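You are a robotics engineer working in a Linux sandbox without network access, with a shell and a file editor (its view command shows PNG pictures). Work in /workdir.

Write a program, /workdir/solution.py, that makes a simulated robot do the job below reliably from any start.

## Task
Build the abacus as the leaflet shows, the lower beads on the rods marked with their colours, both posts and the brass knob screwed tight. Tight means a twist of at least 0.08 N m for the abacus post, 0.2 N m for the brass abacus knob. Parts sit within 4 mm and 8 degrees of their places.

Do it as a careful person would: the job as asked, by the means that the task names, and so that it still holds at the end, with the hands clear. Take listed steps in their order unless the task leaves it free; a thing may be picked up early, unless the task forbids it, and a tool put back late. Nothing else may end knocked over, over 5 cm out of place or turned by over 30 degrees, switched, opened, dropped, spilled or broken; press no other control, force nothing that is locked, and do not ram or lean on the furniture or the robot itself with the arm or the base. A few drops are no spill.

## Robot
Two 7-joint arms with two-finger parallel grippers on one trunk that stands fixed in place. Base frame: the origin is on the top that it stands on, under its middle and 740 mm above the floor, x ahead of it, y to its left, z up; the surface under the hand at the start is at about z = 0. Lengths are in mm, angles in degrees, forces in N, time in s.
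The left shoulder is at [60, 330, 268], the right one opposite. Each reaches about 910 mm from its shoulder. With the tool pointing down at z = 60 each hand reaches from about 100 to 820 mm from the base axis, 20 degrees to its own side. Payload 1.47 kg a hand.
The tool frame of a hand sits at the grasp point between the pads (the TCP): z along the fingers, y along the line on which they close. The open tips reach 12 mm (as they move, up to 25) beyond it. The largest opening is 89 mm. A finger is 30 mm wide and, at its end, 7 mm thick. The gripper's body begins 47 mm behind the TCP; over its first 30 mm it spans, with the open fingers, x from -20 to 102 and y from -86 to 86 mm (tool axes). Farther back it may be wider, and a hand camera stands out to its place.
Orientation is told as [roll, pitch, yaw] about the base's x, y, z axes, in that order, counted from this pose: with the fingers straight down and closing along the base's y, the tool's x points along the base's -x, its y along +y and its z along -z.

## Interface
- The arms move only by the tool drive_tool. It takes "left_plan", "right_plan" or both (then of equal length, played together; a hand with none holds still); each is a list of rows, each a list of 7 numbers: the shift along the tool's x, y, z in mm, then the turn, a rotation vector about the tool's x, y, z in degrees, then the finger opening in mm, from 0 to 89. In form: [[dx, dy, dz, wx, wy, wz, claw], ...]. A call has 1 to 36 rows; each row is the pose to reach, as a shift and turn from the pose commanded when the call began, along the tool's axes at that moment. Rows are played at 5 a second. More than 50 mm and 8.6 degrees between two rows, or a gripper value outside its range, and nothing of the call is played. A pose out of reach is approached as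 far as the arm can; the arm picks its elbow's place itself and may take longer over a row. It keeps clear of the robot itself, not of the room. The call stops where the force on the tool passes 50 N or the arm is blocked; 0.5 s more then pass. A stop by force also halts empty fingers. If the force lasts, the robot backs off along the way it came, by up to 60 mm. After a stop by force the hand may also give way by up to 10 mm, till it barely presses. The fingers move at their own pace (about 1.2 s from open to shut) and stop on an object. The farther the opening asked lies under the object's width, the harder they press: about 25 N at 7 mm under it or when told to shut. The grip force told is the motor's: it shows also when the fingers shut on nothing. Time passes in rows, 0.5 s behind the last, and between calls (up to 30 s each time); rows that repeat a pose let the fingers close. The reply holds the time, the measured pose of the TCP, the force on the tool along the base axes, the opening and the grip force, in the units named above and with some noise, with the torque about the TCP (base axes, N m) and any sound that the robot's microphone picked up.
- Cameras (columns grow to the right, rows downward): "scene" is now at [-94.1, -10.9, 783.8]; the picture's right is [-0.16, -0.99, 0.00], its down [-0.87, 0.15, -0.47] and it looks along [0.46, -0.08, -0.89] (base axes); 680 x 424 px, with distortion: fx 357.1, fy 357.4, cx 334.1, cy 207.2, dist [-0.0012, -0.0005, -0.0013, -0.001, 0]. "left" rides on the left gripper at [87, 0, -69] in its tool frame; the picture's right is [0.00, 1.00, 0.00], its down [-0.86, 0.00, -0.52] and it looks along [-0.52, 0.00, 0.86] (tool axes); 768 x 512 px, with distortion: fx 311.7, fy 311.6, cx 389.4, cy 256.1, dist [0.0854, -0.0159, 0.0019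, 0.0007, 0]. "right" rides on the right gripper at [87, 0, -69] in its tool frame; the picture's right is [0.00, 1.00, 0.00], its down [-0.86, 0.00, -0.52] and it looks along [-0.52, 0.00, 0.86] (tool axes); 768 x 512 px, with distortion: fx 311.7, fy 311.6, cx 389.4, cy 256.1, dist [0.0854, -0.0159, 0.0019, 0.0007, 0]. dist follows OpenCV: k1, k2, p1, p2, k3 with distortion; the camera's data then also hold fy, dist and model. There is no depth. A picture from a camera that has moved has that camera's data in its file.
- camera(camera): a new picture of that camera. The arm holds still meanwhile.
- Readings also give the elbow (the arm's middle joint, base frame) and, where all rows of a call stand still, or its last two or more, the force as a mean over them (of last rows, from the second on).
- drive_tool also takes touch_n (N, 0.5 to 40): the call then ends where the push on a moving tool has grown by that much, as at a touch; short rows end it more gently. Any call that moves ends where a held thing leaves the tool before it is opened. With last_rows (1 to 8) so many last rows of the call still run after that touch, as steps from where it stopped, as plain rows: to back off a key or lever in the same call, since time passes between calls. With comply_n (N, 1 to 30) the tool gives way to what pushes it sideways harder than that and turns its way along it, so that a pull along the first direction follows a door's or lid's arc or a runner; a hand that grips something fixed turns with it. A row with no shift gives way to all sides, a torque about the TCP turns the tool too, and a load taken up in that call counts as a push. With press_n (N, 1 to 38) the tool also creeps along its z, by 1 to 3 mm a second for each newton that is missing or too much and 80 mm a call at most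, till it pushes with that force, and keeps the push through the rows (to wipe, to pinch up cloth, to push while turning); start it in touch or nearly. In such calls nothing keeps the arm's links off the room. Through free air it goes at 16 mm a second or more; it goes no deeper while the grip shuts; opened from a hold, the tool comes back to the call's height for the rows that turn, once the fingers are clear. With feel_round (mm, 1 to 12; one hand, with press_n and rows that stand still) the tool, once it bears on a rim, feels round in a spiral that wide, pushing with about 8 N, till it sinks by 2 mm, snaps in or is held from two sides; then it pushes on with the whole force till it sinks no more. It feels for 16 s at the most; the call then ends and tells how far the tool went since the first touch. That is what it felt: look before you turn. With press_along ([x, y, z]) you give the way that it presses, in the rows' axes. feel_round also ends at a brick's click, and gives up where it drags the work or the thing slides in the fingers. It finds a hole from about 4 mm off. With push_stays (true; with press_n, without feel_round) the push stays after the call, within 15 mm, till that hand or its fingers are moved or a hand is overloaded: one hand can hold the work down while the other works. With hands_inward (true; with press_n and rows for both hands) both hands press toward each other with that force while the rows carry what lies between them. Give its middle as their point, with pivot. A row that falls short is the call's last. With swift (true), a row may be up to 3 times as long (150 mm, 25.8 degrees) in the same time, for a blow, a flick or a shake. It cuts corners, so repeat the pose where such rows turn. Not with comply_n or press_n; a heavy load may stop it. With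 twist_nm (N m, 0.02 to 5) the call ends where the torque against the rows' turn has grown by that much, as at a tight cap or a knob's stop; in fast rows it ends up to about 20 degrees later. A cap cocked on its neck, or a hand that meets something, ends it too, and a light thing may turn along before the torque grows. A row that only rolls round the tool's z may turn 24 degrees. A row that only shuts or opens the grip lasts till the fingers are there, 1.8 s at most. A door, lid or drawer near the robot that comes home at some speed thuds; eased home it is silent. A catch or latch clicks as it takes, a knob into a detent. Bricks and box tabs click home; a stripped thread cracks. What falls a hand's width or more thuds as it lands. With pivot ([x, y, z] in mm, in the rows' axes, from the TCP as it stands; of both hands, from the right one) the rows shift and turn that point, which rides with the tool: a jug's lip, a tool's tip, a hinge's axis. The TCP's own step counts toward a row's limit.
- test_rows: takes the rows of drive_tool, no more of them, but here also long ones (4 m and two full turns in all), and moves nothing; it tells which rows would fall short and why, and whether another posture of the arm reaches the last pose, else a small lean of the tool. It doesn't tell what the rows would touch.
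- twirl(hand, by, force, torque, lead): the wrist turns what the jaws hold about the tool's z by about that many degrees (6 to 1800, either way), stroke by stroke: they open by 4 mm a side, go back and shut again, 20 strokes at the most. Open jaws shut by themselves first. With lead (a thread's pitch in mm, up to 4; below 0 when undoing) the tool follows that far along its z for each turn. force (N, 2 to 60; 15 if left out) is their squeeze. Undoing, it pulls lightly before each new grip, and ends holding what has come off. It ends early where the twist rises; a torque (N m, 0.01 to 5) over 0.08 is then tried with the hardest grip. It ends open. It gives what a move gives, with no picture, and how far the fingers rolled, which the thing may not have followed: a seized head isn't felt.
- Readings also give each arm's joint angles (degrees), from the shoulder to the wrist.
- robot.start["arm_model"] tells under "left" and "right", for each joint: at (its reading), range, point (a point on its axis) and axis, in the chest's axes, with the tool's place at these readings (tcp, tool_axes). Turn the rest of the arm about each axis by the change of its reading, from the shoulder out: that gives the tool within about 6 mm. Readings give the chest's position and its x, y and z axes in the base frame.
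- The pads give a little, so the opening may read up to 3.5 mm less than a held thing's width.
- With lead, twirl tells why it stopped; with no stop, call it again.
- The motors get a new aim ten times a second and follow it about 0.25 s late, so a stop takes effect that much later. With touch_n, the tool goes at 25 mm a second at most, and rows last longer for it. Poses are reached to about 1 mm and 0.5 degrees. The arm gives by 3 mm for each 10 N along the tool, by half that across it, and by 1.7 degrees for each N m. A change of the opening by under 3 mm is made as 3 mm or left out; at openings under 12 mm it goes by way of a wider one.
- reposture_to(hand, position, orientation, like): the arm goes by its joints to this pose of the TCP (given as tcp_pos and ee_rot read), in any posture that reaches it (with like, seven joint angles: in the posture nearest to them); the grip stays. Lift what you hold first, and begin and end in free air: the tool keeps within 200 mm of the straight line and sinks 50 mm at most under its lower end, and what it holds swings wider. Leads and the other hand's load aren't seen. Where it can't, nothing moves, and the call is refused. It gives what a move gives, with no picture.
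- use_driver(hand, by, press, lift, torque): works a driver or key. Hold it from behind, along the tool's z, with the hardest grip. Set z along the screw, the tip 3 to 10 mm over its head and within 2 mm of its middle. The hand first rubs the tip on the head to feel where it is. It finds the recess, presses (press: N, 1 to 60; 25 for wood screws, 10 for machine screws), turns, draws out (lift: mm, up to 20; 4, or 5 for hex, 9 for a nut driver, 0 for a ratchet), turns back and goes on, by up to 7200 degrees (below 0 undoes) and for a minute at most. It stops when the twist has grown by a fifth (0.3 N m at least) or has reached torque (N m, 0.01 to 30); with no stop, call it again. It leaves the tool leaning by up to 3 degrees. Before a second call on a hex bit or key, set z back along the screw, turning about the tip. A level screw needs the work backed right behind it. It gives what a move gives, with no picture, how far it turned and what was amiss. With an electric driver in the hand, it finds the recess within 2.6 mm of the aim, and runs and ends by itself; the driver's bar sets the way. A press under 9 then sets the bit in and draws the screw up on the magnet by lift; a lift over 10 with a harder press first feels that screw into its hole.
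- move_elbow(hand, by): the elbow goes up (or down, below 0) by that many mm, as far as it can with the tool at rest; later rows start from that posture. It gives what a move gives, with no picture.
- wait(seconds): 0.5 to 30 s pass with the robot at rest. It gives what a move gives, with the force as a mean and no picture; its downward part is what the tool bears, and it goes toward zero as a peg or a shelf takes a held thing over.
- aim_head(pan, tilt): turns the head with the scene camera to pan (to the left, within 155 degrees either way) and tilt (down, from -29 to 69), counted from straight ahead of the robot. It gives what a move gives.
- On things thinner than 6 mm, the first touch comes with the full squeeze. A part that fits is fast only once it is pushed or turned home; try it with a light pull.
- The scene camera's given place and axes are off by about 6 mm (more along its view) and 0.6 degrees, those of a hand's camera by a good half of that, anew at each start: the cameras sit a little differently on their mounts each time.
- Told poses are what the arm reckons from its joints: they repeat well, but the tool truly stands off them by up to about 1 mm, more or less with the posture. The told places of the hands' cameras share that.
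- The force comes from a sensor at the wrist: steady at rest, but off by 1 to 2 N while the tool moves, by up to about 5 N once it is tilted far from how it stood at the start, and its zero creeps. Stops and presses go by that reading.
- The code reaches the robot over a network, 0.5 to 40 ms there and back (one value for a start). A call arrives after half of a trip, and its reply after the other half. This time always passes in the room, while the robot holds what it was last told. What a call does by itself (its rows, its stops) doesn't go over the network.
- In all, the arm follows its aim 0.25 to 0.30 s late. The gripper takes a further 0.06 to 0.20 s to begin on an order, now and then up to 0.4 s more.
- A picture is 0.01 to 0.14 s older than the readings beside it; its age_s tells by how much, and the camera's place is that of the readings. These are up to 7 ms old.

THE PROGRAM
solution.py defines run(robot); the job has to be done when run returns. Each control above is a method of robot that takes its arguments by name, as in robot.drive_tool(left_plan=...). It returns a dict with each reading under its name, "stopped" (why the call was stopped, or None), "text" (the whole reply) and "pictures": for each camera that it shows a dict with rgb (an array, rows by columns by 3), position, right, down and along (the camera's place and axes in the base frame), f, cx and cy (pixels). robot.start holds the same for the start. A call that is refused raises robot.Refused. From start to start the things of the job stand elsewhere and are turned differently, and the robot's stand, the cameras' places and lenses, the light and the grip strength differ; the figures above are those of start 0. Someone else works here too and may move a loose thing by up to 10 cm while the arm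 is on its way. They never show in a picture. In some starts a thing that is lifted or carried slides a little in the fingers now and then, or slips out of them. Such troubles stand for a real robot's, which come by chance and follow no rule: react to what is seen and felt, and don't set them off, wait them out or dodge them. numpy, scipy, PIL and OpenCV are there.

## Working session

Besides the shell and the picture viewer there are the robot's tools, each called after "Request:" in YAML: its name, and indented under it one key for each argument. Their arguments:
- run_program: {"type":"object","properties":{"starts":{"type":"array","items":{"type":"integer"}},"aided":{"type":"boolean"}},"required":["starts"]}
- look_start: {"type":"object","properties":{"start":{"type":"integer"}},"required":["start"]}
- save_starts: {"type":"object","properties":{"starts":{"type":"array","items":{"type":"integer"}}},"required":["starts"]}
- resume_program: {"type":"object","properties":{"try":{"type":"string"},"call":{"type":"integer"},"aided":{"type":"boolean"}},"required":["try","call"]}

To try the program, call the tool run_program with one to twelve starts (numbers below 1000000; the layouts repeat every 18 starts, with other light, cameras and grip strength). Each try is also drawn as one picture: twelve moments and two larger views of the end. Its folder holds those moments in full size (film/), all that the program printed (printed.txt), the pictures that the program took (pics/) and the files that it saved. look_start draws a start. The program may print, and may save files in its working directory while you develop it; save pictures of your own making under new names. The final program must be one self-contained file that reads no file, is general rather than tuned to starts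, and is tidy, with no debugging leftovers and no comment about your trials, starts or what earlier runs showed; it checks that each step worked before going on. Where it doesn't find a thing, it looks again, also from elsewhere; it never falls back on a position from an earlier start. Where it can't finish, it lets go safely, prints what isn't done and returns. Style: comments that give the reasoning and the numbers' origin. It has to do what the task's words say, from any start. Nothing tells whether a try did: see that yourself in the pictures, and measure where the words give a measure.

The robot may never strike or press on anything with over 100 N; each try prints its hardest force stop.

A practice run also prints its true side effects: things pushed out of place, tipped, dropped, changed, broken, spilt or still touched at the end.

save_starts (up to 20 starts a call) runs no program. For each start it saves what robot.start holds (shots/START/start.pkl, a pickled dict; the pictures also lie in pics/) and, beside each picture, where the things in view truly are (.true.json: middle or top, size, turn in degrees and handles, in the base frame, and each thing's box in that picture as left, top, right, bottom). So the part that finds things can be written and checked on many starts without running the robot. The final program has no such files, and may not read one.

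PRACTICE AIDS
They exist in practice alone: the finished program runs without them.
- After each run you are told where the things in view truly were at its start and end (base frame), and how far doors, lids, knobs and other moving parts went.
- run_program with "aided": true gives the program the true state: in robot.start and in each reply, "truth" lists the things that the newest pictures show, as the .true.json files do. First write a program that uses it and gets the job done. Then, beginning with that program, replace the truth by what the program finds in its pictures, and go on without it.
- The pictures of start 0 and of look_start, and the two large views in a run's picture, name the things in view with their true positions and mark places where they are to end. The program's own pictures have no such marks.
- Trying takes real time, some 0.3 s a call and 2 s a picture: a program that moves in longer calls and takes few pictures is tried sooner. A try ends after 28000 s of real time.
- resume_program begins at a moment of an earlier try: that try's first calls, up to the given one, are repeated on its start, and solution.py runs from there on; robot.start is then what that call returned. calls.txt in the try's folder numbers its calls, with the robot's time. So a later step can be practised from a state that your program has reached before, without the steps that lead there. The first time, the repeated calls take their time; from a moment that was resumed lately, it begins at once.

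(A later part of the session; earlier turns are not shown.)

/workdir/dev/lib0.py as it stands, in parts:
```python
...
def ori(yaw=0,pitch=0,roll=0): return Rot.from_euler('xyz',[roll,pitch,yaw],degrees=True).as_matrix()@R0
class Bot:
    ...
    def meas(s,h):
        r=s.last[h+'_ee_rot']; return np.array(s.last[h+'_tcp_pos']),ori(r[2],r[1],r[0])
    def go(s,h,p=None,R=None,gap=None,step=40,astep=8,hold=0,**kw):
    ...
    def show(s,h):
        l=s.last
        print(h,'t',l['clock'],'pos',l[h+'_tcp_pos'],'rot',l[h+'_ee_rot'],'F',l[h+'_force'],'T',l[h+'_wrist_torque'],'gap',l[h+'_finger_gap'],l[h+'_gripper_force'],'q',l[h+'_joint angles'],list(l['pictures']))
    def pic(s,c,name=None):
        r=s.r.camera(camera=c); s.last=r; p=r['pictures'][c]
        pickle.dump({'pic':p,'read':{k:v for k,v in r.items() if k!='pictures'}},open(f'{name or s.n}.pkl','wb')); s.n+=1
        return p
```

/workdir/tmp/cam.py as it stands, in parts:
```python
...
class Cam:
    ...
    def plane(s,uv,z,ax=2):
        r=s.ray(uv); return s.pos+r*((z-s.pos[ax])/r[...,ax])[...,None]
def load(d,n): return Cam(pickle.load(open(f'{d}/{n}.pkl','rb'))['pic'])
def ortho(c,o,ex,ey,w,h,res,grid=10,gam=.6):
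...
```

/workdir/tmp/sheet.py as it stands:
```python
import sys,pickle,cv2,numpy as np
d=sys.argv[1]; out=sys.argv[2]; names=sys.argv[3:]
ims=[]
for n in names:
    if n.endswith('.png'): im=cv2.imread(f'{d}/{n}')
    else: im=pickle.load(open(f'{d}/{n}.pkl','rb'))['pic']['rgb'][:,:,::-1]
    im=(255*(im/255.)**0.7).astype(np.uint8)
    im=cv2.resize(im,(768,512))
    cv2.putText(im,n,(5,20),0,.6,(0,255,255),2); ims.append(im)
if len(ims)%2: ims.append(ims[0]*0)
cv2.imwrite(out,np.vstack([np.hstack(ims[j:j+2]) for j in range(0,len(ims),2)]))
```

```bash
cd /workdir; d=runs/005_start0; cut -c1-330 $d/printed.txt | head -14; cat $d/calls.txt; python3 tmp/sheet.py $d tmp/a.png post_grip post_up2 post_over post_touch post_felt post_tw1; python3 -c "
import pickle; print(pickle.load(open('$d/post_tw1.pkl','rb'))['read'])"
```

```text
right t 2.5 pos [520.4, -309.8, 260.3] rot [0.1, 0.0, 0.1] F [0.0, -0.1, 0.0] T [0.02, 0.0, -0.01] gap 40.4 0.1 q [44.6, -3.7, -41.1, 114.7, -2.5, 68.1, -175.7] []
right t 4.1 pos [520.0, -309.5, 168.2] rot [0.1, 0.0, 0.2] F [0.1, 0.0, 0.1] T [0.01, 0.0, 0.0] gap 40.4 0.1 q [103.9, -13.6, -98.3, 124.2, -16.5, 54.9, -165.2] []
right t 5.8 pos [519.9, -309.8, 168.0] rot [0.1, 0.0, 0.1] F [0.2, 0.0, 0.0] T [-0.01, 0.03, -0.01] gap 10.0 25.3 q [103.9, -13.6, -98.4, 124.2, -16.5, 54.9, -165.2] []
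   >> {'left_mean force': [0.08, 0.02, -0.07], 'right_mean force': [0.09, 0.02, 0.06], "right joints allow a turn about the tool's z of": [350.0, -40.0]}
right t 7.8 pos [520.3, -310.2, 200.5] rot [0.1, 0.0, 0.1] F [0.1, 0.0, -0.6] T [0.01, 0.01, -0.02] gap 10.0 24.7 q [95.6, -18.3, -87.6, 120.9, -20.8, 61.5, -161.7] []
   >> {'left_mean force': [0.1, -0.02, -0.07], 'right_mean force': [-0.13, 0.04, -0.4], "right joints allow a turn about the tool's z of": [360.0, -40.0]}
right t 9.4 pos [520.5, -310.3, 260.4] rot [0.1, 0.0, 0.1] F [-0.1, 0.1, -0.4] T [-0.02, -0.01, -0.02] gap 10.0 25.4 q [88.7, -19.1, -78.0, 114.0, -19.7, 71.2, -162.1] []
right t 11.4 pos [380.6, -259.9, 220.7] rot [0.1, 0.0, 0.1] F [0.2, 0.1, -0.4] T [-0.01, 0.04, -0.01] gap 10.0 25.0 q [66.2, -41.0, -45.6, 142.6, -29.6, 71.3, -141.2] []
right t 13.2 pos [380.2, -179.2, 205.6] rot [0.1, 0.0, 0.1] F [0.2, 0.0, -0.4] T [-0.01, 0.03, -0.01] gap 10.0 25.3 q [74.7, -30.2, -44.6, 140.8, -23.2, 63.6, -135.2] []
   >> {'left_mean force': [0.11, -0.03, -0.06], 'right_mean force': [0.12, 0.5, -0.44], "right joints allow a turn about the tool's z of": [360.0, -70.0]}
STOP stopped in row 22 (right hand): the force on the tool changed by as much as was asked; the commanded pose now lies on the row's line, as far along as the tool got
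right t 18.3 pos [380.4, -179.4, 184.3] rot [0.0, 0.0, 0.1] F [0.1, -0.3, 0.3] T [-0.02, 0.01, -0.02] gap 10.0 24.8 q [74.8, -28.4, -46.3, 143.1, -23.5, 59.6, -135.5] []
   >> {'stopped': "stopped in row 22 (right hand): the force on the tool changed by as much as was asked; the commanded pose now lies on the row's line, as far along as the tool got", "right joints allow a turn about the tool's z of": [330.0, -70.0], 'stopped in row 22 (right hand)': "the force on the tool changed by as much as 
right t 30.9 pos [376.3, -189.5, 183.9] rot [0.2, -0.1, 0.3] F [-4.2, 2.4, 6.6] T [-0.01, 0.05, 0.0] gap 10.0 24.6 q [72.5, -30.2, -45.2, 144.5, -24.2, 59.9, -136.2] []
1 2.5 s drive_tool
2 4.1 s drive_tool
3 4.2 s camera
4 5.8 s drive_tool
5 5.8 s camera
6 7.8 s drive_tool
7 9.4 s drive_tool
8 9.4 s camera
9 11.4 s drive_tool
10 11.4 s camera
11 13.2 s drive_tool
12 13.3 s camera
13 18.3 s drive_tool
14 18.4 s camera
15 30.9 s drive_tool
16 31.0 s camera
17 94.4 s twirl
18 94.4 s camera
19 150.0 s twirl
20 150.0 s camera
{'stopped': None, 'text': 'taken', 'taken': ''}
```

View /workdir/tmp/a.png

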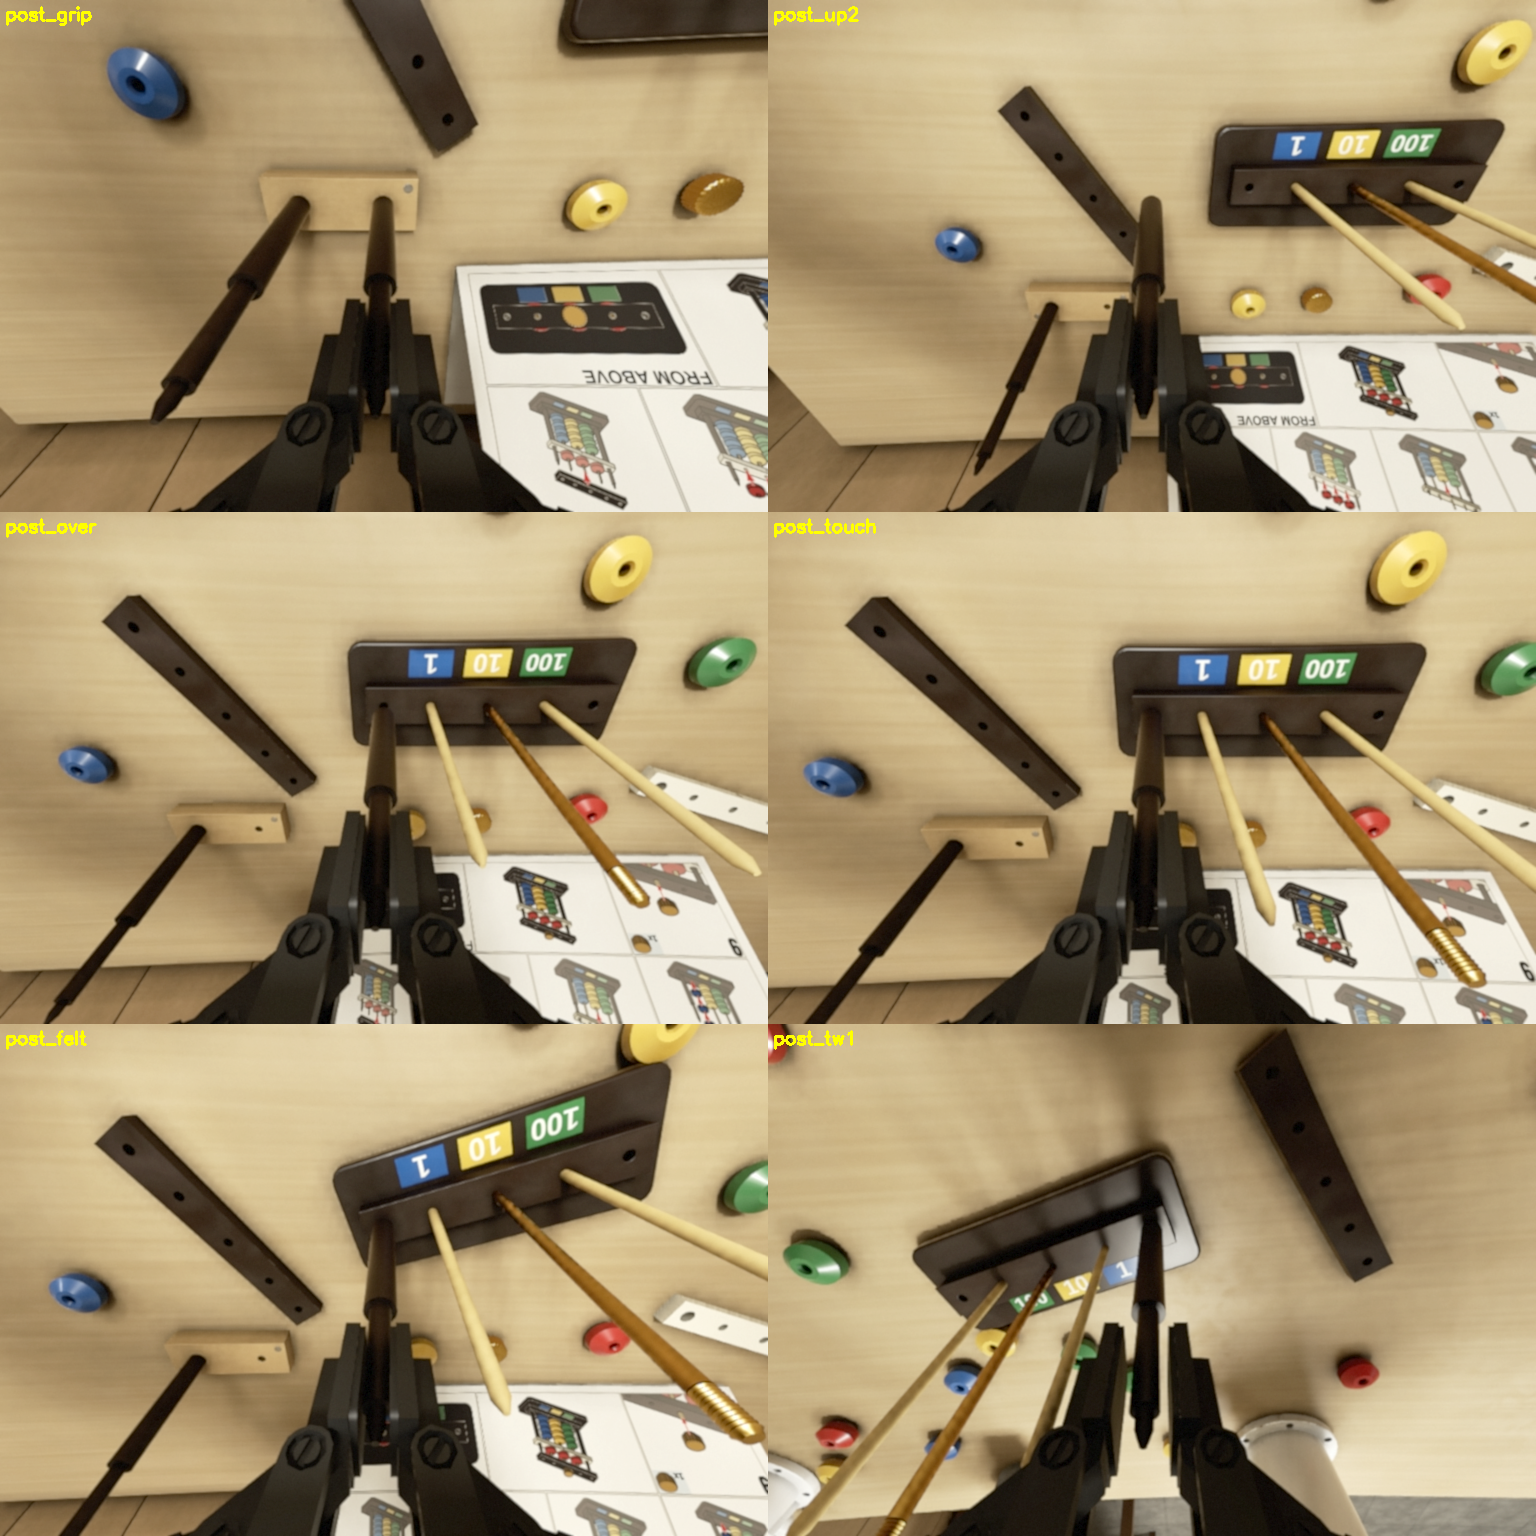

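```bash
cd /workdir; sed -i 's/r=s.r.camera(camera=c); s.last=r; p=/r=s.r.camera(camera=c); p=/; s/for k,v in r.items() if k!=.pictures.}}/for k,v in s.last.items() if k!="pictures"}}/' dev/lib0.py
cat >> dev/lib0.py <<'E'
def extra(r):
    base={'clock','text','pictures','truth','chest position','chest axes','head pan, tilt'}
    print('   >>',{k:v for k,v in r.items() if k not in base and not k.startswith(('left_','right_','stopped in')) and 'joints allow' not in k and v is not None or 'mean' in k})
E
cat > dev/e4.py <<'E'
def post(b,robot,src,dst,n):
    h='right'
    b.go(h,[*src,260],ori(0,0),gap=40)
    b.go(h,[*src,168],hold=2); b.go(h,gap=0)
    b.go(h,[*src,200],step=8); b.go(h,[*src,400]); b.go(h,[*dst,400]); b.go(h,[*dst,200])
    extra(b.go(h,[*dst,178],step=1,touch_n=3))
    for i in range(3):
        t=time.time()
        r=robot.twirl(hand=h,by=1800,force=15,torque=0.12,lead=1.0); b.last=r; b.show(h); extra(r); print(time.time()-t)
        if r['stopped']: break
    b.cmd[h]=b.meas(h); b.gap[h]=20
    b.go(h,[*dst,300]); b.go(h,[*dst,300],ori(0))
def bead(b,h,src,dst,n):
    b.go(h,[*src,260],ori(0,0),gap=55); b.go(h,[*src,50]); b.go(h,[*src,26],step=8,hold=1)
    extra(b.go(h,gap=0)); b.pic(h,n+'_grip')
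    b.go(h,[*src,260]); b.go(h,[*dst,260]); b.go(h,[*dst,240],hold=2); b.pic(h,n+'_over')
    extra(b.go(h,[*dst,195],step=2,touch_n=2)); b.pic(h,n+'_on')
    extra(b.go(h,gap=46,hold=3)); b.go(h,[*dst,260]); b.pic(h,n+'_done')
def run(robot):
    b=Bot(robot)
    post(b,robot,(520,-310),(380,-179),'p1')
    post(b,robot,(520,-370),(380,-17),'p2')
    b.go('right',[420,-330,300])
    bead(b,'left',(356,79),(380,-54),'g')
    bead(b,'left',(294,-21),(380,-98),'y')
    bead(b,'left',(379,256),(380,-142),'b')
    h='left'
    b.go(h,[496,160,260],ori(71),gap=50); b.go(h,[496,160,50]); b.go(h,[496,160,27],step=8,hold=1); b.pic(h,'beam_pre')
    extra(b.go(h,gap=0)); b.pic(h,'beam_grip')
    b.go(h,[496,160,270]); b.go(h,[380,-98,270],ori(90)); b.go(h,[380,-98,243],hold=2); b.pic(h,'beam_over')
    extra(b.go(h,[380,-98,165],step=2.2,touch_n=3)); b.pic(h,'beam_on')
    extra(b.go(h,gap=40,hold=3)); b.go(h,[380,-98,260]); b.pic(h,'beam_done')
    bead(b,'left',(501,28),(380,-98),'r')
    b.go('left',[387,254,330])
    h='right'
    b.go(h,[397,-314,260],ori(34),gap=50); b.go(h,[397,-314,50]); b.go(h,[397,-314,27],step=8,hold=1); b.pic(h,'rail_pre')
    extra(b.go(h,gap=0)); b.pic(h,'rail_grip')
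    b.go(h,[397,-314,270]); b.go(h,[380,-98,270],ori(90)); b.go(h,[380,-98,243],hold=2); b.pic(h,'rail_over')
    extra(b.go(h,[380,-98,195],step=1.5,touch_n=3)); b.pic(h,'rail_on')
    extra(b.go(h,gap=40,hold=3)); b.go(h,[380,-98,260]); b.pic(h,'rail_done')
    b.go(h,[300,-98,280],ori(0,-10),gap=89,hold=2);b.pic(h,'all_done')
E
cat dev/lib0.py dev/e4.py > solution.py; cd tmp; python3 - <<'E'
from cam import *
c=load('../runs/004_start0','knob_a')
print(c.plane([[291,203],[398,192],[569,165]],10))
E
```

```text
[[ 526.48687427 -159.16084059   10.        ]
 [ 518.32011697  -83.81010134   10.        ]
 [ 501.38089736   26.92314209   10.        ]]
```

Request:
run_program:
  starts: [0]

```text
start 0: the program ran to its end; ended at 396 s after 114 calls; force stops 0; side effects: none; picture: runs/006_start0/film.png
truly, at the start (base frame, mm): toy abacus base middle [380.0, -98.0, 103.0], turned -90.0 degrees; green abacus bead middle [197.0, -161.0, 10.0], turned -179.0 degrees; green abacus bead middle [356.0, 79.0, 10.0], turned -21.0 degrees; green abacus bead middle [239.0, -105.0, 10.0], turned -108.0 degrees; green abacus bead middle [295.0, 263.0, 10.0], turned 117.0 degrees; yellow abacus bead middle [76.0, -198.0, 10.0], turned -72.0 degrees; yellow abacus bead middle [294.0, -21.0, 10.0], turned 100.0 degrees; yellow abacus bead middle [524.0, -153.0, 10.0], turned -136.0 degrees; yellow abacus bead middle [76.0, 222.0, 10.0], turned 172.0 degrees; blue abacus bead middle [104.0, 84.0, 10.0], turned -24.0 degrees; blue abacus bead middle [448.0, -451.0, 10.0], turned 137.0 degrees; blue abacus bead middle [213.0, 18.0, 10.0], turned -172.0 degrees; blue abacus bead middle [379.0, 256.0, 10.0], turned -140.0 degrees; red abacus bead middle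 [196.0, -386.0, 10.0], turned 123.0 degrees; red abacus bead middle [142.0, 184.0, 10.0], turned -100.0 degrees; red abacus bead middle [501.0, 28.0, 10.0], turned 97.0 degrees
truly, at the end (base frame, mm): toy abacus base middle [381.0, -97.0, 103.0], turned -89.0 degrees; green abacus bead middle [380.0, -54.0, 42.0], turned -24.0 degrees; green abacus bead middle [239.0, -105.0, 10.0], turned -108.0 degrees; green abacus bead middle [295.0, 263.0, 10.0], turned 117.0 degrees; yellow abacus bead middle [380.0, -98.0, 42.0], turned 110.0 degrees; yellow abacus bead middle [524.0, -153.0, 10.0], turned -136.0 degrees; yellow abacus bead middle [76.0, 222.0, 10.0], turned 172.0 degrees; blue abacus bead middle [104.0, 84.0, 10.0], turned -24.0 degrees; blue abacus bead middle [448.0, -451.0, 10.0], turned 137.0 degrees; blue abacus bead middle [213.0, 18.0, 10.0], turned -172.0 degrees; blue abacus bead middle [382.0, -141.0, 42.0], turned -147.0 degrees; red abacus bead middle [142.0, 184.0, 10.0], turned -100.0 degrees; red abacus bead middle [380.0, -98.0, 152.0], turned 93.0 degrees; white abacus beam middle [381.0, -98.0, 136.0], turned -90.0 degrees; black abacus rail middle [380.0, -97.0, 187.0], turned -90.0 degrees; abacus post middle [381.0, -178.0, 106.0], turned -79.0 degrees
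, 0.0, -0.1] F [-0.3, -0.3, -0.4] T [0.04, -0.04, 0.01] gap 46.4 0.1 q [61.2, -36.3, -34.6, 125.6, -19.6, 85.7, -146.5] []
right t 374.0 pos [397.2, -313.8, 259.9] rot [0.3, 0.0, 34.3] F [0.2, -0.1, -0.1] T [0.0, 0.02, -0.02] gap 49.6 0.1 q [-76.1, -60.1, 53.9, 133.2, 44.5, 92.1, 105.7] []
right t 376.0 pos [396.6, -313.0, 49.6] rot [0.3, 0.1, 34.2] F [0.1, -0.2, 0.0] T [0.03, 0.02, -0.01] gap 49.6 0.0 q [-81.2, -61.1, 87.7, 149.3, 72.4, 66.8, 98.4] []
right t 377.3 pos [396.8, -312.9, 26.7] rot [0.3, 0.0, 34.2] F [0.0, -0.1, 0.0] T [0.01, -0.02, -0.02] gap 49.6 0.1 q [-83.5, -60.9, 92.9, 149.3, 76.4, 64.2, 97.0] []
right t 378.8 pos [396.8, -313.1, 26.9] rot [0.3, 0.0, 34.1] F [0.3, -0.3, 0.5] T [0.02, 0.02, -0.02] gap 30.0 25.3 q [-83.6, -60.9, 92.8, 149.3, 76.4, 64.2, 96.9] []
   >> {'left_mean force': [-0.12, -0.25, -0.49], 'right_mean force': [0.16, -0.25, 0.24]}
right t 380.8 pos [396.3, -313.3, 269.2] rot [0.3, 0.0, 34.1] F [0.0, -0.3, -1.0] T [0.04, -0.01, -0.02] gap 30.0 25.2 q [-75.9, -59.5, 52.8, 132.0, 43.4, 93.0, 106.3] []
right t 382.8 pos [379.2, -97.1, 269.4] rot [0.0, -0.1, 90.0] F [0.1, -0.2, -0.7] T [0.04, -0.01, -0.02] gap 30.0 24.5 q [-54.5, -58.1, 61.7, 122.0, 48.6, 93.6, 84.0] []
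right t 383.9 pos [379.7, -97.6, 242.9] rot [0.0, -0.2, 89.8] F [0.1, -0.2, -0.8] T [0.03, 0.01, -0.01] gap 30.0 24.9 q [-53.9, -59.0, 64.2, 125.4, 50.7, 90.3, 83.4] []
STOP stopped in row 26 (right hand): the force on the tool changed by as much as was asked; the commanded pose now lies on the row's line, as far along as the tool got
right t 389.8 pos [379.9, -97.2, 206.9] rot [-0.2, 0.0, 90.2] F [1.3, 0.0, 0.3] T [0.02, -0.02, 0.05] gap 30.0 24.6 q [-53.8, -60.7, 68.2, 129.3, 54.2, 86.4, 82.1] []
   >> {'stopped': "stopped in row 26 (right hand): the force on the tool changed by as much as was asked; the commanded pose now lies on the row's line, as far along as the tool got"}
right t 391.4 pos [379.9, -97.2, 206.9] rot [-0.2, 0.0, 90.2] F [0.0, -0.2, -0.1] T [0.04, 0.0, 0.0] gap 39.6 0.1 q [-53.8, -60.7, 68.2, 129.3, 54.2, 86.4, 82.1] []
   >> {'left_mean force': [-0.14, -0.25, -0.62], 'right_mean force': [0.19, -0.18, -0.1]}
right t 392.4 pos [379.3, -99.1, 260.9] rot [-0.3, 0.0, 90.1] F [0.1, -0.2, -0.3] T [0.03, -0.01, -0.01] gap 39.6 0.0 q [-53.6, -57.9, 62.3, 123.6, 48.7, 91.7, 83.8] []
right t 396.1 pos [300.3, -98.0, 280.4] rot [0.1, -9.7, 1.0] F [0.3, 0.0, -0.3] T [0.0, 0.01, -0.01] gap 88.8 0.1 q [-37.1, -76.1, 49.4, 136.0, 50.8, 95.7, 175.2] []
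```

```bash
cd /workdir; d=runs/006_start0; cut -c1-200 $d/printed.txt | sed 's/ q \[.*//; s/.left_mean force.: \[[^]]*\], //' | grep -v "^STOP" | head -112; ls -l --time-style=full-iso $d/*.pkl | awk '{print $7,$9}' | sort | head -40;  python3 tmp/sheet.py $d tmp/a.png g_grip y_over y_on beam_over rail_over all_done
```

```text
right t 2.5 pos [520.4, -309.8, 260.3] rot [0.1, 0.0, 0.1] F [0.0, -0.1, 0.0] T [0.02, 0.0, -0.01] gap 40.4 0.1
right t 4.1 pos [520.0, -309.5, 168.2] rot [0.1, 0.0, 0.2] F [0.1, 0.0, 0.1] T [0.01, 0.0, 0.0] gap 40.4 0.1
right t 5.7 pos [519.9, -309.6, 168.0] rot [0.1, 0.0, 0.1] F [0.1, -0.1, 0.2] T [0.02, 0.01, 0.0] gap 10.0 25.0
right t 7.1 pos [520.5, -309.8, 200.6] rot [0.1, 0.0, 0.1] F [0.0, 0.2, -0.4] T [-0.02, -0.02, -0.01] gap 10.0 24.8
right t 8.7 pos [520.1, -309.9, 400.3] rot [0.1, 0.0, 0.1] F [0.1, 0.1, -0.5] T [0.0, 0.02, 0.0] gap 10.0 24.6
right t 10.2 pos [379.8, -179.1, 400.2] rot [0.1, 0.0, 0.0] F [0.6, -0.1, -0.3] T [0.01, 0.08, -0.01] gap 10.0 23.8
right t 11.8 pos [379.8, -179.0, 200.1] rot [0.1, 0.0, 0.1] F [-0.2, -0.2, -0.7] T [0.03, -0.02, -0.01] gap 10.0 24.6
right t 15.8 pos [380.3, -179.3, 184.3] rot [0.0, 0.0, 0.2] F [0.2, -0.7, -1.4] T [-0.04, 0.04, 0.0] gap 10.0 24.6
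   >> {'stopped': "stopped in row 17 (right hand): the force on the tool changed by as much as was asked; the commanded pose now lies on the row's line, as far along as the tool got"}
right t 79.2 pos [380.3, -179.6, 180.9] rot [0.1, 0.1, 49.6] F [0.0, 0.0, 0.1] T [0.01, -0.01, -0.01] gap 15.6 0.1
   >> {'right_mean force': [-0.02, 0.06, 0.04], 'fingers rolled': 1210.0, 'strokes': 7}
82.96566104888916
right t 121.8 pos [380.2, -179.6, 180.4] rot [0.0, -0.1, -162.4] F [0.1, -0.1, 0.1] T [0.02, 0.02, -0.02] gap 15.6 0.0
   >> {'stopped': 'the twist at the wrist rose to the torque asked for', 'right_mean force': [0.02, 0.08, 0.05], 'fingers rolled': 246.0, 'strokes': 5}
57.46054697036743
right t 123.0 pos [379.4, -179.4, 299.7] rot [0.0, 0.0, -162.4] F [0.1, 0.0, -0.1] T [-0.01, 0.01, -0.02] gap 19.6 0.1
right t 127.8 pos [380.2, -179.1, 300.0] rot [0.1, 0.1, 0.1] F [0.2, 0.2, -0.1] T [-0.02, 0.01, -0.02] gap 19.6 0.1
right t 130.0 pos [520.4, -370.3, 259.8] rot [0.2, 0.2, 0.1] F [0.0, -0.2, -0.1] T [0.01, -0.03, -0.01] gap 39.6 0.0
right t 131.6 pos [519.8, -370.1, 168.2] rot [0.2, 0.1, 0.1] F [0.0, 0.1, 0.3] T [-0.01, 0.0, -0.02] gap 39.6 0.1
right t 133.1 pos [519.8, -370.1, 168.1] rot [0.1, 0.1, 0.1] F [0.1, 0.1, 0.1] T [-0.03, 0.01, -0.02] gap 10.0 25.0
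right t 134.5 pos [519.7, -370.1, 200.7] rot [0.2, 0.1, 0.1] F [0.2, -0.1, 0.0] T [0.01, 0.01, -0.01] gap 10.0 25.1
right t 136.1 pos [519.8, -369.9, 400.2] rot [0.2, 0.1, 0.1] F [0.1, 0.4, 0.1] T [-0.06, 0.01, -0.01] gap 10.0 24.7
right t 138.7 pos [380.5, -17.5, 400.6] rot [0.2, 0.1, 0.0] F [0.2, 0.0, 0.0] T [-0.01, 0.02, -0.01] gap 10.0 25.1
right t 140.2 pos [380.3, -17.6, 200.3] rot [0.2, 0.1, 0.0] F [0.0, 0.0, -0.4] T [-0.01, -0.02, -0.01] gap 10.0 24.8
right t 144.3 pos [379.9, -17.2, 184.3] rot [0.1, 0.1, 0.1] F [0.1, 0.0, 0.0] T [-0.03, 0.02, -0.01] gap 10.0 25.3
   >> {'stopped': "stopped in row 18 (right hand): the force on the tool changed by as much as was asked; the commanded pose now lies on the row's line, as far along as the tool got"}
right t 206.7 pos [380.0, -17.5, 181.0] rot [-0.2, 0.5, 69.6] F [0.1, 0.0, -0.1] T [0.0, 0.02, -0.02] gap 15.6 0.0
   >> {'right_mean force': [0.17, -0.16, -0.04], 'fingers rolled': 1190.0, 'strokes': 7}
92.68701720237732
right t 266.5 pos [381.1, -18.3, 178.4] rot [0.1, 0.3, 130.0] F [0.2, 0.0, 0.1] T [0.0, 0.02, -0.01] gap 15.6 0.0
   >> {'stopped': 'the twist at the wrist rose to the torque asked for', 'right_mean force': [0.04, -0.02, 0.12], 'fingers rolled': 440.0, 'strokes': 7}
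84.34756422042847
right t 268.0 pos [380.1, -17.2, 300.7] rot [0.0, 0.3, 129.9] F [0.2, 0.0, 0.0] T [0.01, 0.03, 0.0] gap 19.6 0.1
right t 272.2 pos [380.6, -17.3, 299.7] rot [0.1, -0.4, 0.1] F [0.1, -0.3, 0.0] T [0.04, 0.02, -0.01] gap 19.6 0.1
right t 274.4 pos [419.9, -330.2, 299.6] rot [0.3, 0.1, 0.1] F [0.1, 0.1, 0.1] T [-0.03, 0.02, -0.01] gap 19.6 0.0
left t 275.9 pos [355.9, 79.0, 259.7] rot [0.2, 0.0, 0.1] F [-0.2, 0.2, -0.4] T [-0.02, -0.02, 0.01] gap 54.8 0.0
left t 277.9 pos [355.0, 79.2, 49.8] rot [0.2, 0.0, 0.2] F [0.0, -0.3, 0.0] T [0.05, -0.01, 0.01] gap 54.8 0.1
left t 279.2 pos [355.8, 78.8, 26.3] rot [0.1, -0.1, 0.2] F [-0.2, -0.3, -0.1] T [0.05, -0.03, 0.02] gap 54.8 0.0
left t 280.6 pos [355.8, 78.9, 26.4] rot [0.1, 0.0, 0.2] F [-0.4, 0.0, 0.4] T [0.03, -0.04, 0.01] gap 35.5 24.9
   >> {'right_mean force': [0.19, 0.1, 0.06]}
left t 282.5 pos [355.2, 79.0, 259.5] rot [0.2, 0.0, 0.1] F [-0.2, -0.3, -0.5] T [0.05, -0.03, 0.01] gap 35.5 24.7
left t 284.0 pos [379.6, -54.2, 259.6] rot [0.0, 0.0, 0.1] F [-0.3, -0.2, -0.2] T [0.04, -0.04, 0.01] gap 35.5 25.0
left t 285.2 pos [379.7, -53.4, 239.6] rot [0.1, 0.0, 0.1] F [-0.2, -0.1, -0.2] T [0.03, -0.03, 0.01] gap 35.5 25.1
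left t 290.4 pos [379.2, -53.6, 195.1] rot [0.1, 0.0, 0.2] F [-0.3, -0.3, -0.4] T [0.06, -0.04, 0.02] gap 35.5 25.1
   >> {}
left t 292.0 pos [379.1, -55.0, 194.7] rot [-0.1, 0.0, 0.1] F [0.3, -3.1, -1.4] T [0.01, -0.02, 0.0] gap 45.6 0.0
   >> {'right_mean force': [0.26, 0.07, 0.06], 'heard': 'thud'}
left t 293.0 pos [379.7, -53.5, 260.1] rot [0.0, -0.1, 0.1] F [-0.4, -0.3, 0.1] T [0.03, -0.04, 0.02] gap 45.6 0.1
left t 294.2 pos [293.2, -20.5, 259.8] rot [0.0, -0.2, 0.2] F [0.1, -0.5, 0.2] T [0.08, 0.01, 0.02] gap 54.8 0.1
left t 296.0 pos [293.4, -20.6, 49.8] rot [0.2, 0.0, 0.2] F [-0.3, -0.6, -0.4] T [0.09, -0.02, 0.02] gap 54.8 0.0
left t 297.4 pos [293.3, -20.4, 25.4] rot [0.1, 0.0, 0.2] F [-0.3, -0.2, 0.0] T [0.03, -0.04, 0.01] gap 54.8 0.1
left t 299.3 pos [293.2, -20.4, 25.6] rot [0.1, 0.0, 0.2] F [-0.1, -0.2, 0.2] T [0.02, -0.01, 0.01] gap 35.2 24.5
   >> {'right_mean force': [0.29, 0.09, 0.05]}
left t 301.1 pos [293.9, -20.7, 259.2] rot [0.1, 0.0, 0.1] F [0.2, -0.1, -0.2] T [0.02, 0.03, 0.0] gap 35.2 24.1
left t 302.3 pos [379.5, -97.6, 259.8] rot [0.1, 0.0, 0.2] F [0.1, -0.1, -0.3] T [0.02, 0.0, 0.02] gap 35.2 24.4
left t 303.5 pos [379.6, -97.8, 239.4] rot [0.1, 0.0, 0.2] F [-0.3, -0.2, -0.5] T [0.04, -0.04, 0.01] gap 35.2 24.4
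left t 308.7 pos [379.3, -97.8, 194.7] rot [0.1, 0.0, 0.1] F [-0.1, -0.3, -0.2] T [0.04, -0.01, 0.01] gap 35.2 24.1
   >> {}
left t 310.6 pos [379.3, -97.8, 194.8] rot [0.1, 0.0, 0.1] F [-0.1, -0.4, -0.1] T [0.05, -0.01, 0.01] gap 46.0 0.1
   >> {'right_mean force': [0.34, 0.08, -0.06], 'heard': 'thud'}
left t 311.5 pos [379.6, -98.2, 259.5] rot [0.0, -0.1, 0.1] F [-0.7, -0.5, -0.5] T [0.07, -0.06, 0.01] gap 46.0 0.1
left t 314.1 pos [378.2, 256.9, 259.7] rot [-0.1, 0.0, 0.2] F [0.0, -0.3, -0.1] T [0.05, 0.0, 0.01] gap 55.2 0.0
left t 315.9 pos [378.6, 256.7, 50.6] rot [0.1, 0.1, 0.2] F [-0.1, -0.3, 0.0] T [0.05, -0.01, 0.01] gap 55.2 0.0
left t 317.3 pos [378.4, 256.8, 26.3] rot [0.1, 0.0, 0.2] F [-0.4, -0.2, -0.1] T [0.03, -0.06, 0.01] gap 55.2 0.1
left t 319.2 pos [378.3, 256.8, 26.3] rot [0.1, 0.0, 0.2] F [-0.3, -0.2, 0.2] T [0.04, -0.04, 0.01] gap 34.0 23.8
   >> {'right_mean force': [0.34, 0.08, -0.13]}
left t 321.0 pos [378.5, 257.0, 260.6] rot [0.1, 0.0, 0.2] F [0.0, -0.2, -0.4] T [0.03, 0.0, 0.0] gap 34.0 23.5
left t 323.9 pos [380.1, -142.1, 259.7] rot [0.1, -0.1, 0.2] F [0.3, -0.2, -0.5] T [0.03, 0.03, 0.01] gap 34.0 23.3
left t 325.1 pos [379.2, -141.9, 239.6] rot [0.1, -0.1, 0.1] F [-0.1, -0.2, -0.2] T [0.03, -0.01, 0.01] gap 34.0 23.9
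left t 329.9 pos [380.4, -141.3, 201.8] rot [0.1, -0.1, 0.2] F [1.5, 0.2, -0.9] T [0.04, -0.06, 0.01] gap 34.0 23.1
   >> {'stopped': "stopped in row 21 (left hand): the force on the tool changed by as much as was asked; the commanded pose now lies on the row's line, as far along as the tool got"}
left t 331.5 pos [378.9, -141.4, 202.5] rot [0.2, 0.0, 0.1] F [-1.5, 1.7, 0.0] T [0.1, -0.02, -0.03] gap 46.0 0.0
   >> {'right_mean force': [0.36, 0.08, -0.08], 'heard': 'thud'}
left t 332.5 pos [379.0, -142.2, 260.2] rot [0.1, -0.1, 0.1] F [-0.6, -0.2, -0.7] T [0.02, -0.08, 0.01] gap 46.0 0.1
left t 334.9 pos [496.6, 159.5, 259.9] rot [0.1, 0.2, 70.8] F [0.0, 0.2, -0.3] T [-0.01, 0.0, 0.01] gap 49.9 0.0
left t 336.8 pos [496.6, 159.4, 50.3] rot [0.1, 0.0, 70.7] F [-0.3, 0.0, -0.3] T [0.0, -0.05, 0.01] gap 49.9 0.1
left t 338.2 pos [496.0, 159.4, 27.1] rot [0.1, 0.1, 70.7] F [-0.3, -0.2, -0.3] T [0.03, -0.03, 0.01] gap 49.9 0.1
left t 339.6 pos [495.9, 159.4, 27.1] rot [0.1, 0.1, 70.7] F [-0.2, -0.2, -0.1] T [0.04, -0.03, 0.01] gap 25.9 25.4
   >> {'right_mean force': [0.42, 0.1, -0.11]}
left t 341.7 pos [496.0, 159.5, 270.5] rot [0.2, 0.1, 70.6] F [-0.2, -0.2, -1.0] T [0.02, -0.03, 0.0] gap 25.9 25.3
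left t 344.6 pos [379.7, -97.6, 270.6] rot [0.2, 0.0, 89.7] F [-0.4, -0.1, -0.6] T [0.02, -0.06, 0.01] gap 25.9 24.5
left t 346.6 pos [379.9, -99.0, 243.6] rot [0.2, 0.0, 89.7] F [-0.4, -0.1, -0.7] T [0.01, -0.05, 0.02] gap 25.9 24.7
left t 349.8 pos [380.3, -98.5, 221.3] rot [0.1, 0.0, 89.7] F [0.8, -0.4, 0.5] T [0.05, -0.11, 0.01] gap 25.9 24.5
   >> {'stopped': "stopped in row 13 (left hand): the force on the tool changed by as much as was asked; the commanded pose now lies on the row's line, as far along as the tool got"}
left t 351.4 pos [379.4, -98.2, 221.4] rot [0.1, 0.0, 89.7] F [-0.3, -0.1, -0.2] T [0.02, -0.04, 0.01] gap 39.6 0.1
   >> {'right_mean force': [0.32, 0.04, -0.16]}
left t 352.2 pos [379.3, -98.0, 259.9] rot [0.1, 0.1, 89.7] F [-0.2, -0.2, -0.3] T [0.04, -0.01, 0.01] gap 39.6 0.1
left t 355.2 pos [499.6, 27.9, 260.3] rot [-0.2, 0.1, 0.1] F [-0.2, -0.2, -0.2] T [0.03, -0.03, 0.01] gap 54.4 0.1
left t 357.0 pos [500.1, 28.4, 49.9] rot [-0.1, 0.1, 0.3] F [-0.1, 0.0, 0.0] T [0.01, -0.02, 0.01] gap 54.4 0.0
left t 358.6 pos [500.0, 28.3, 26.1] rot [-0.2, 0.1, 0.3] F [-0.1, -0.3, 0.0] T [0.05, -0.01, 0.01] gap 54.4 0.0
left t 360.0 pos [499.9, 28.4, 26.2] rot [-0.2, 0.1, 0.3] F [-0.4, -0.3, 0.0] T [0.06, -0.05, 0.01] gap 35.5 24.9
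   >> {'right_mean force': [0.23, 0.05, -0.19]}
left t 361.8 pos [499.7, 28.7, 259.5] rot [-0.1, 0.2, 0.3] F [-0.3, -0.5, -0.8] T [0.06, -0.04, 0.01] gap 35.5 24.9
left t 363.4 pos [379.6, -98.1, 260.0] rot [-0.1, -0.1, 0.0] F [0.1, -0.4, -0.4] T [0.06, 0.02, 0.0] gap 35.5 25.0
left t 364.6 pos [378.6, -97.7, 239.9] rot [-0.1, 0.0, -0.1] F [-0.1, -0.4, -0.2] T [0.06, -0.02, 0.02] gap 35.5 25.0
left t 366.6 pos [379.7, -98.1, 229.6] rot [-0.1, 0.0, -0.1] F [-0.2, 0.2, -0.7] T [0.06, -0.04, 0.02] gap 35.5 24.9
   >> {'stopped': "stopped in row 7 (left hand): the force on the tool changed by as much as was asked; the commanded pose now lies on the row's line, as far along as the tool got"}
left t 368.5 pos [379.5, -98.2, 230.0] rot [-0.1, 0.0, -0.1] F [-0.4, -0.4, -0.4] T [0.05, -0.06, 0.01] gap 46.4 0.1
   >> {'right_mean force': [0.15, 0.01, -0.14]}
left t 369.2 pos [378.9, -97.9, 260.0] rot [-0.2, 0.0, -0.1] F [-0.3, -0.4, -0.1] T [0.07, -0.04, 0.02] gap 46.4 0.0
left t 372.4 pos [386.1, 252.8, 330.9] rot [-0.1, 0.0, -0.1] F [-0.3, -0.3, -0.4] T [0.04, -0.04, 0.01] gap 46.4 0.1
right t 374.0 pos [397.2, -313.8, 259.9] rot [0.3, 0.0, 34.3] F [0.2, -0.1, -0.1] T [0.0, 0.02, -0.02] gap 49.6 0.1
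right t 376.0 pos [396.6, -313.0, 49.6] rot [0.3, 0.1, 34.2] F [0.1, -0.2, 0.0] T [0.03, 0.02, -0.01] gap 49.6 0.0
right t 377.3 pos [396.8, -312.9, 26.7] rot [0.3, 0.0, 34.2] F [0.0, -0.1, 0.0] T [0.01, -0.02, -0.02] gap 49.6 0.1
right t 378.8 pos [396.8, -313.1, 26.9] rot [0.3, 0.0, 34.1] F [0.3, -0.3, 0.5] T [0.02, 0.02, -0.02] gap 30.0 25.3
   >> {'right_mean force': [0.16, -0.25, 0.24]}
right t 380.8 pos [396.3, -313.3, 269.2] rot [0.3, 0.0, 34.1] F [0.0, -0.3, -1.0] T [0.04, -0.01, -0.02] gap 30.0 25.2
right t 382.8 pos [379.2, -97.1, 269.4] rot [0.0, -0.1, 90.0] F [0.1, -0.2, -0.7] T [0.04, -0.01, -0.02] gap 30.0 24.5
right t 383.9 pos [379.7, -97.6, 242.9] rot [0.0, -0.2, 89.8] F [0.1, -0.2, -0.8] T [0.03, 0.01, -0.01] gap 30.0 24.9
right t 389.8 pos [379.9, -97.2, 206.9] rot [-0.2, 0.0, 90.2] F [1.3, 0.0, 0.3] T [0.02, -0.02, 0.05] gap 30.0 24.6
   >> {'stopped': "stopped in row 26 (right hand): the force on the tool changed by as much as was asked; the commanded pose now lies on the row's line, as far along as the tool got"}
right t 391.4 pos [379.9, -97.2, 206.9] rot [-0.2, 0.0, 90.2] F [0.0, -0.2, -0.1] T [0.04, 0.0, 0.0] gap 39.6 0.1
13:34:11.023481539 runs/006_start0/g_grip.pkl
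13:34:20.894105921 runs/006_start0/g_over.pkl
13:34:30.608644902 runs/006_start0/g_on.pkl
13:34:36.204488168 runs/006_start0/g_done.pkl
13:34:46.449611298 runs/006_start0/y_grip.pkl
13:34:55.790471351 runs/006_start0/y_over.pkl
13:35:05.397272668 runs/006_start0/y_on.pkl
13:35:10.456603447 runs/006_start0/y_done.pkl
13:35:22.072435904 runs/006_start0/b_grip.pkl
13:35:37.524860523 runs/006_start0/b_over.pkl
13:35:47.919181874 runs/006_start0/b_on.pkl
13:35:54.654696122 runs/006_start0/b_done.pkl
13:36:03.882741837 runs/006_start0/beam_pre.pkl
13:36:08.244694952 runs/006_start0/beam_grip.pkl
13:36:25.846035033 runs/006_start0/beam_over.pkl
13:36:34.876743965 runs/006_start0/beam_on.pkl
13:36:40.703330298 runs/006_start0/beam_done.pkl
13:36:53.034623703 runs/006_start0/r_grip.pkl
13:37:02.906847794 runs/006_start0/r_over.pkl
13:37:08.011131910 runs/006_start0/r_on.pkl
13:37:13.338598712 runs/006_start0/r_done.pkl
13:37:21.999066466 runs/006_start0/rail_pre.pkl
13:37:25.709389735 runs/006_start0/rail_grip.pkl
13:37:38.626745300 runs/006_start0/rail_over.pkl
13:37:51.439513171 runs/006_start0/rail_on.pkl
13:37:55.534167437 runs/006_start0/rail_done.pkl
13:38:00.831986302 runs/006_start0/all_done.pkl
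```

View /workdir/tmp/a.png

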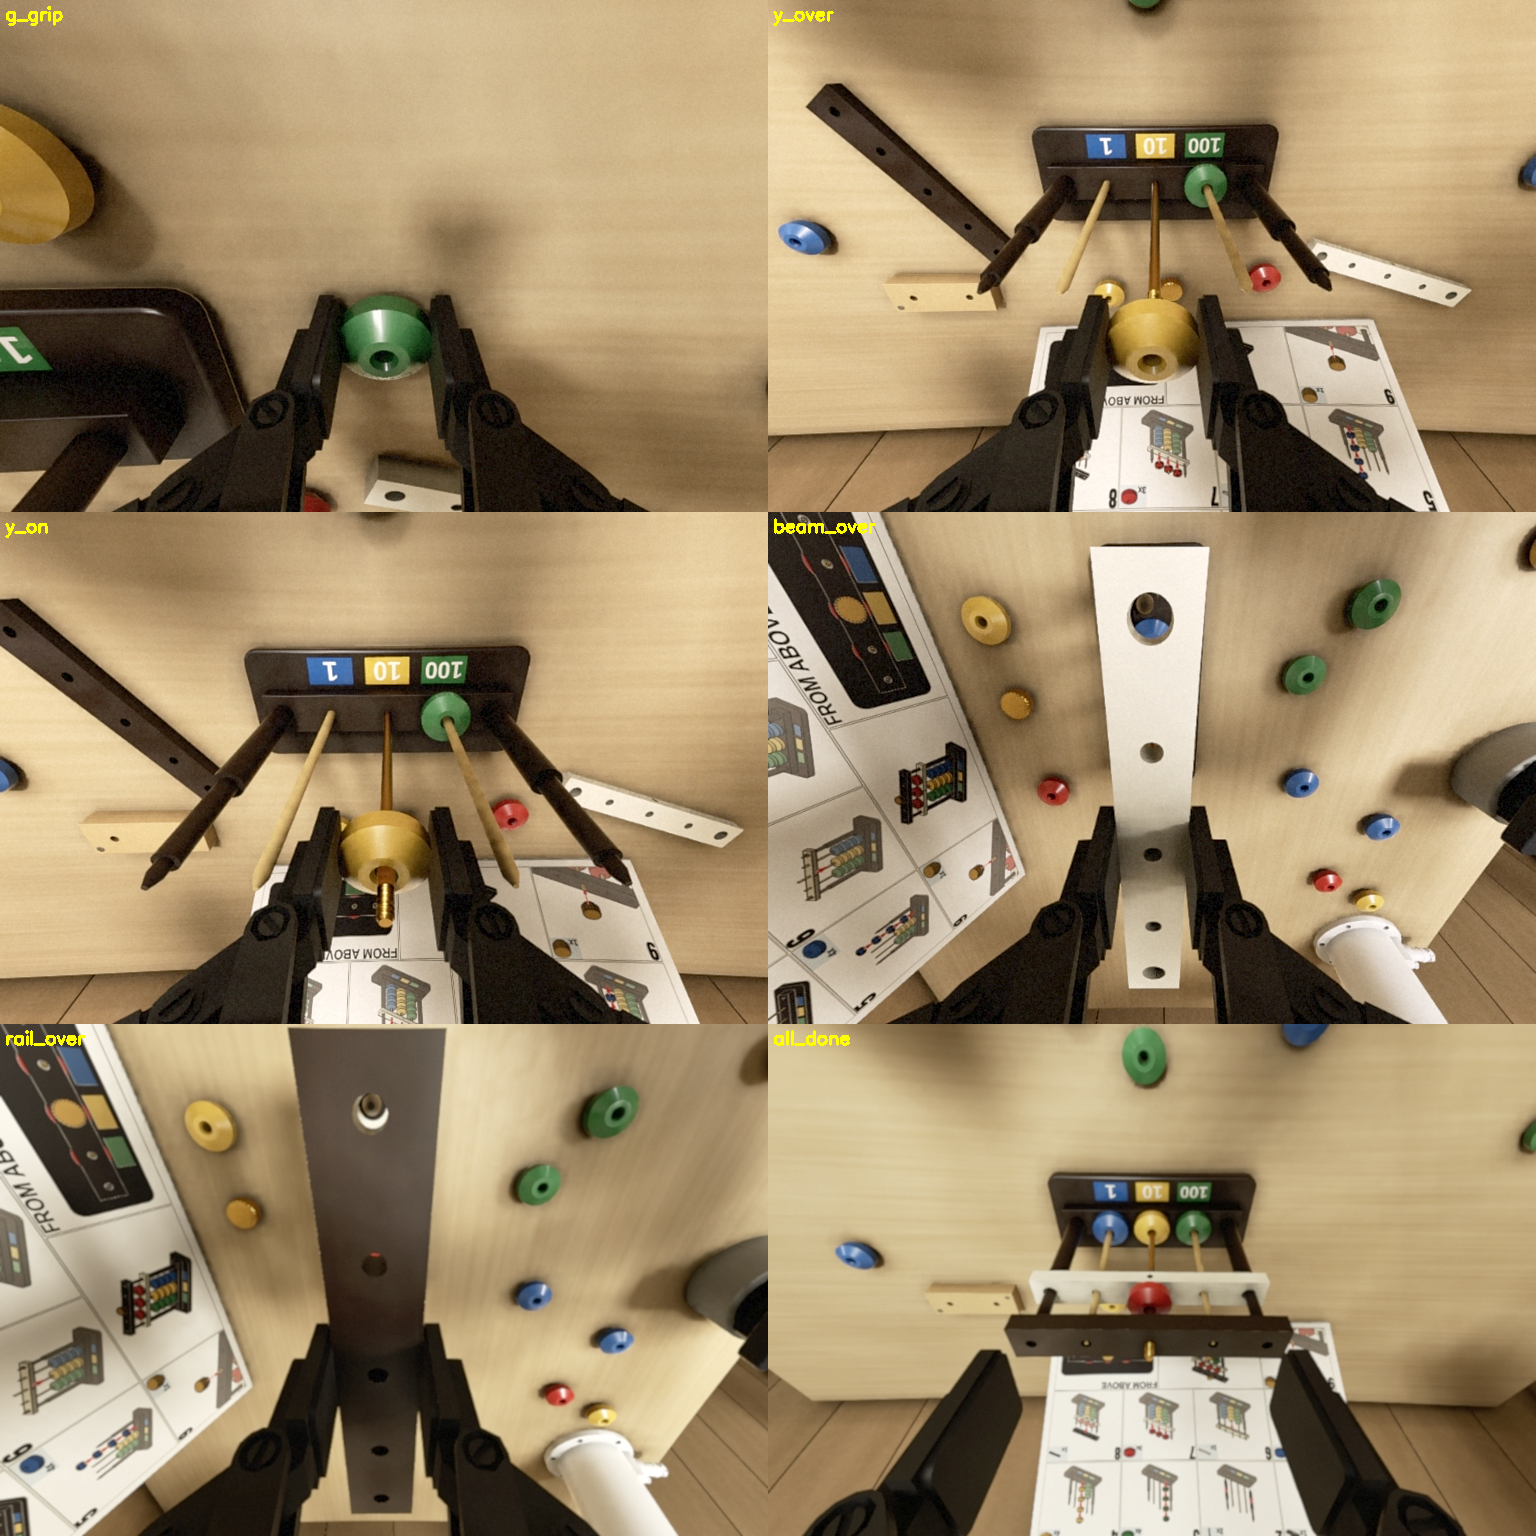

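```bash
cd /workdir
cd tmp; python3 - <<'E'
from cam import *
ims=[]
for i in (0,1,8,9,13,17):
    s=pickle.load(open(f'../shots/{i}/start.pkl','rb'))
    c=Cam(s['pictures']['scene'])
    im=ortho(c,[1000,1000,0],[0,-1,0],[-1,0,0],2000,1400,3,grid=100,gam=.8); cv2.putText(im,str(i),(5,25),0,1,(0,255,255),2); cv2.circle(im,(333,333),4,(0,0,255),-1); ims.append(im)
cv2.imwrite('a.png',np.vstack([np.hstack(ims[j:j+2]) for j in (0,2,4)]))
E
```

```text
(no output)
```

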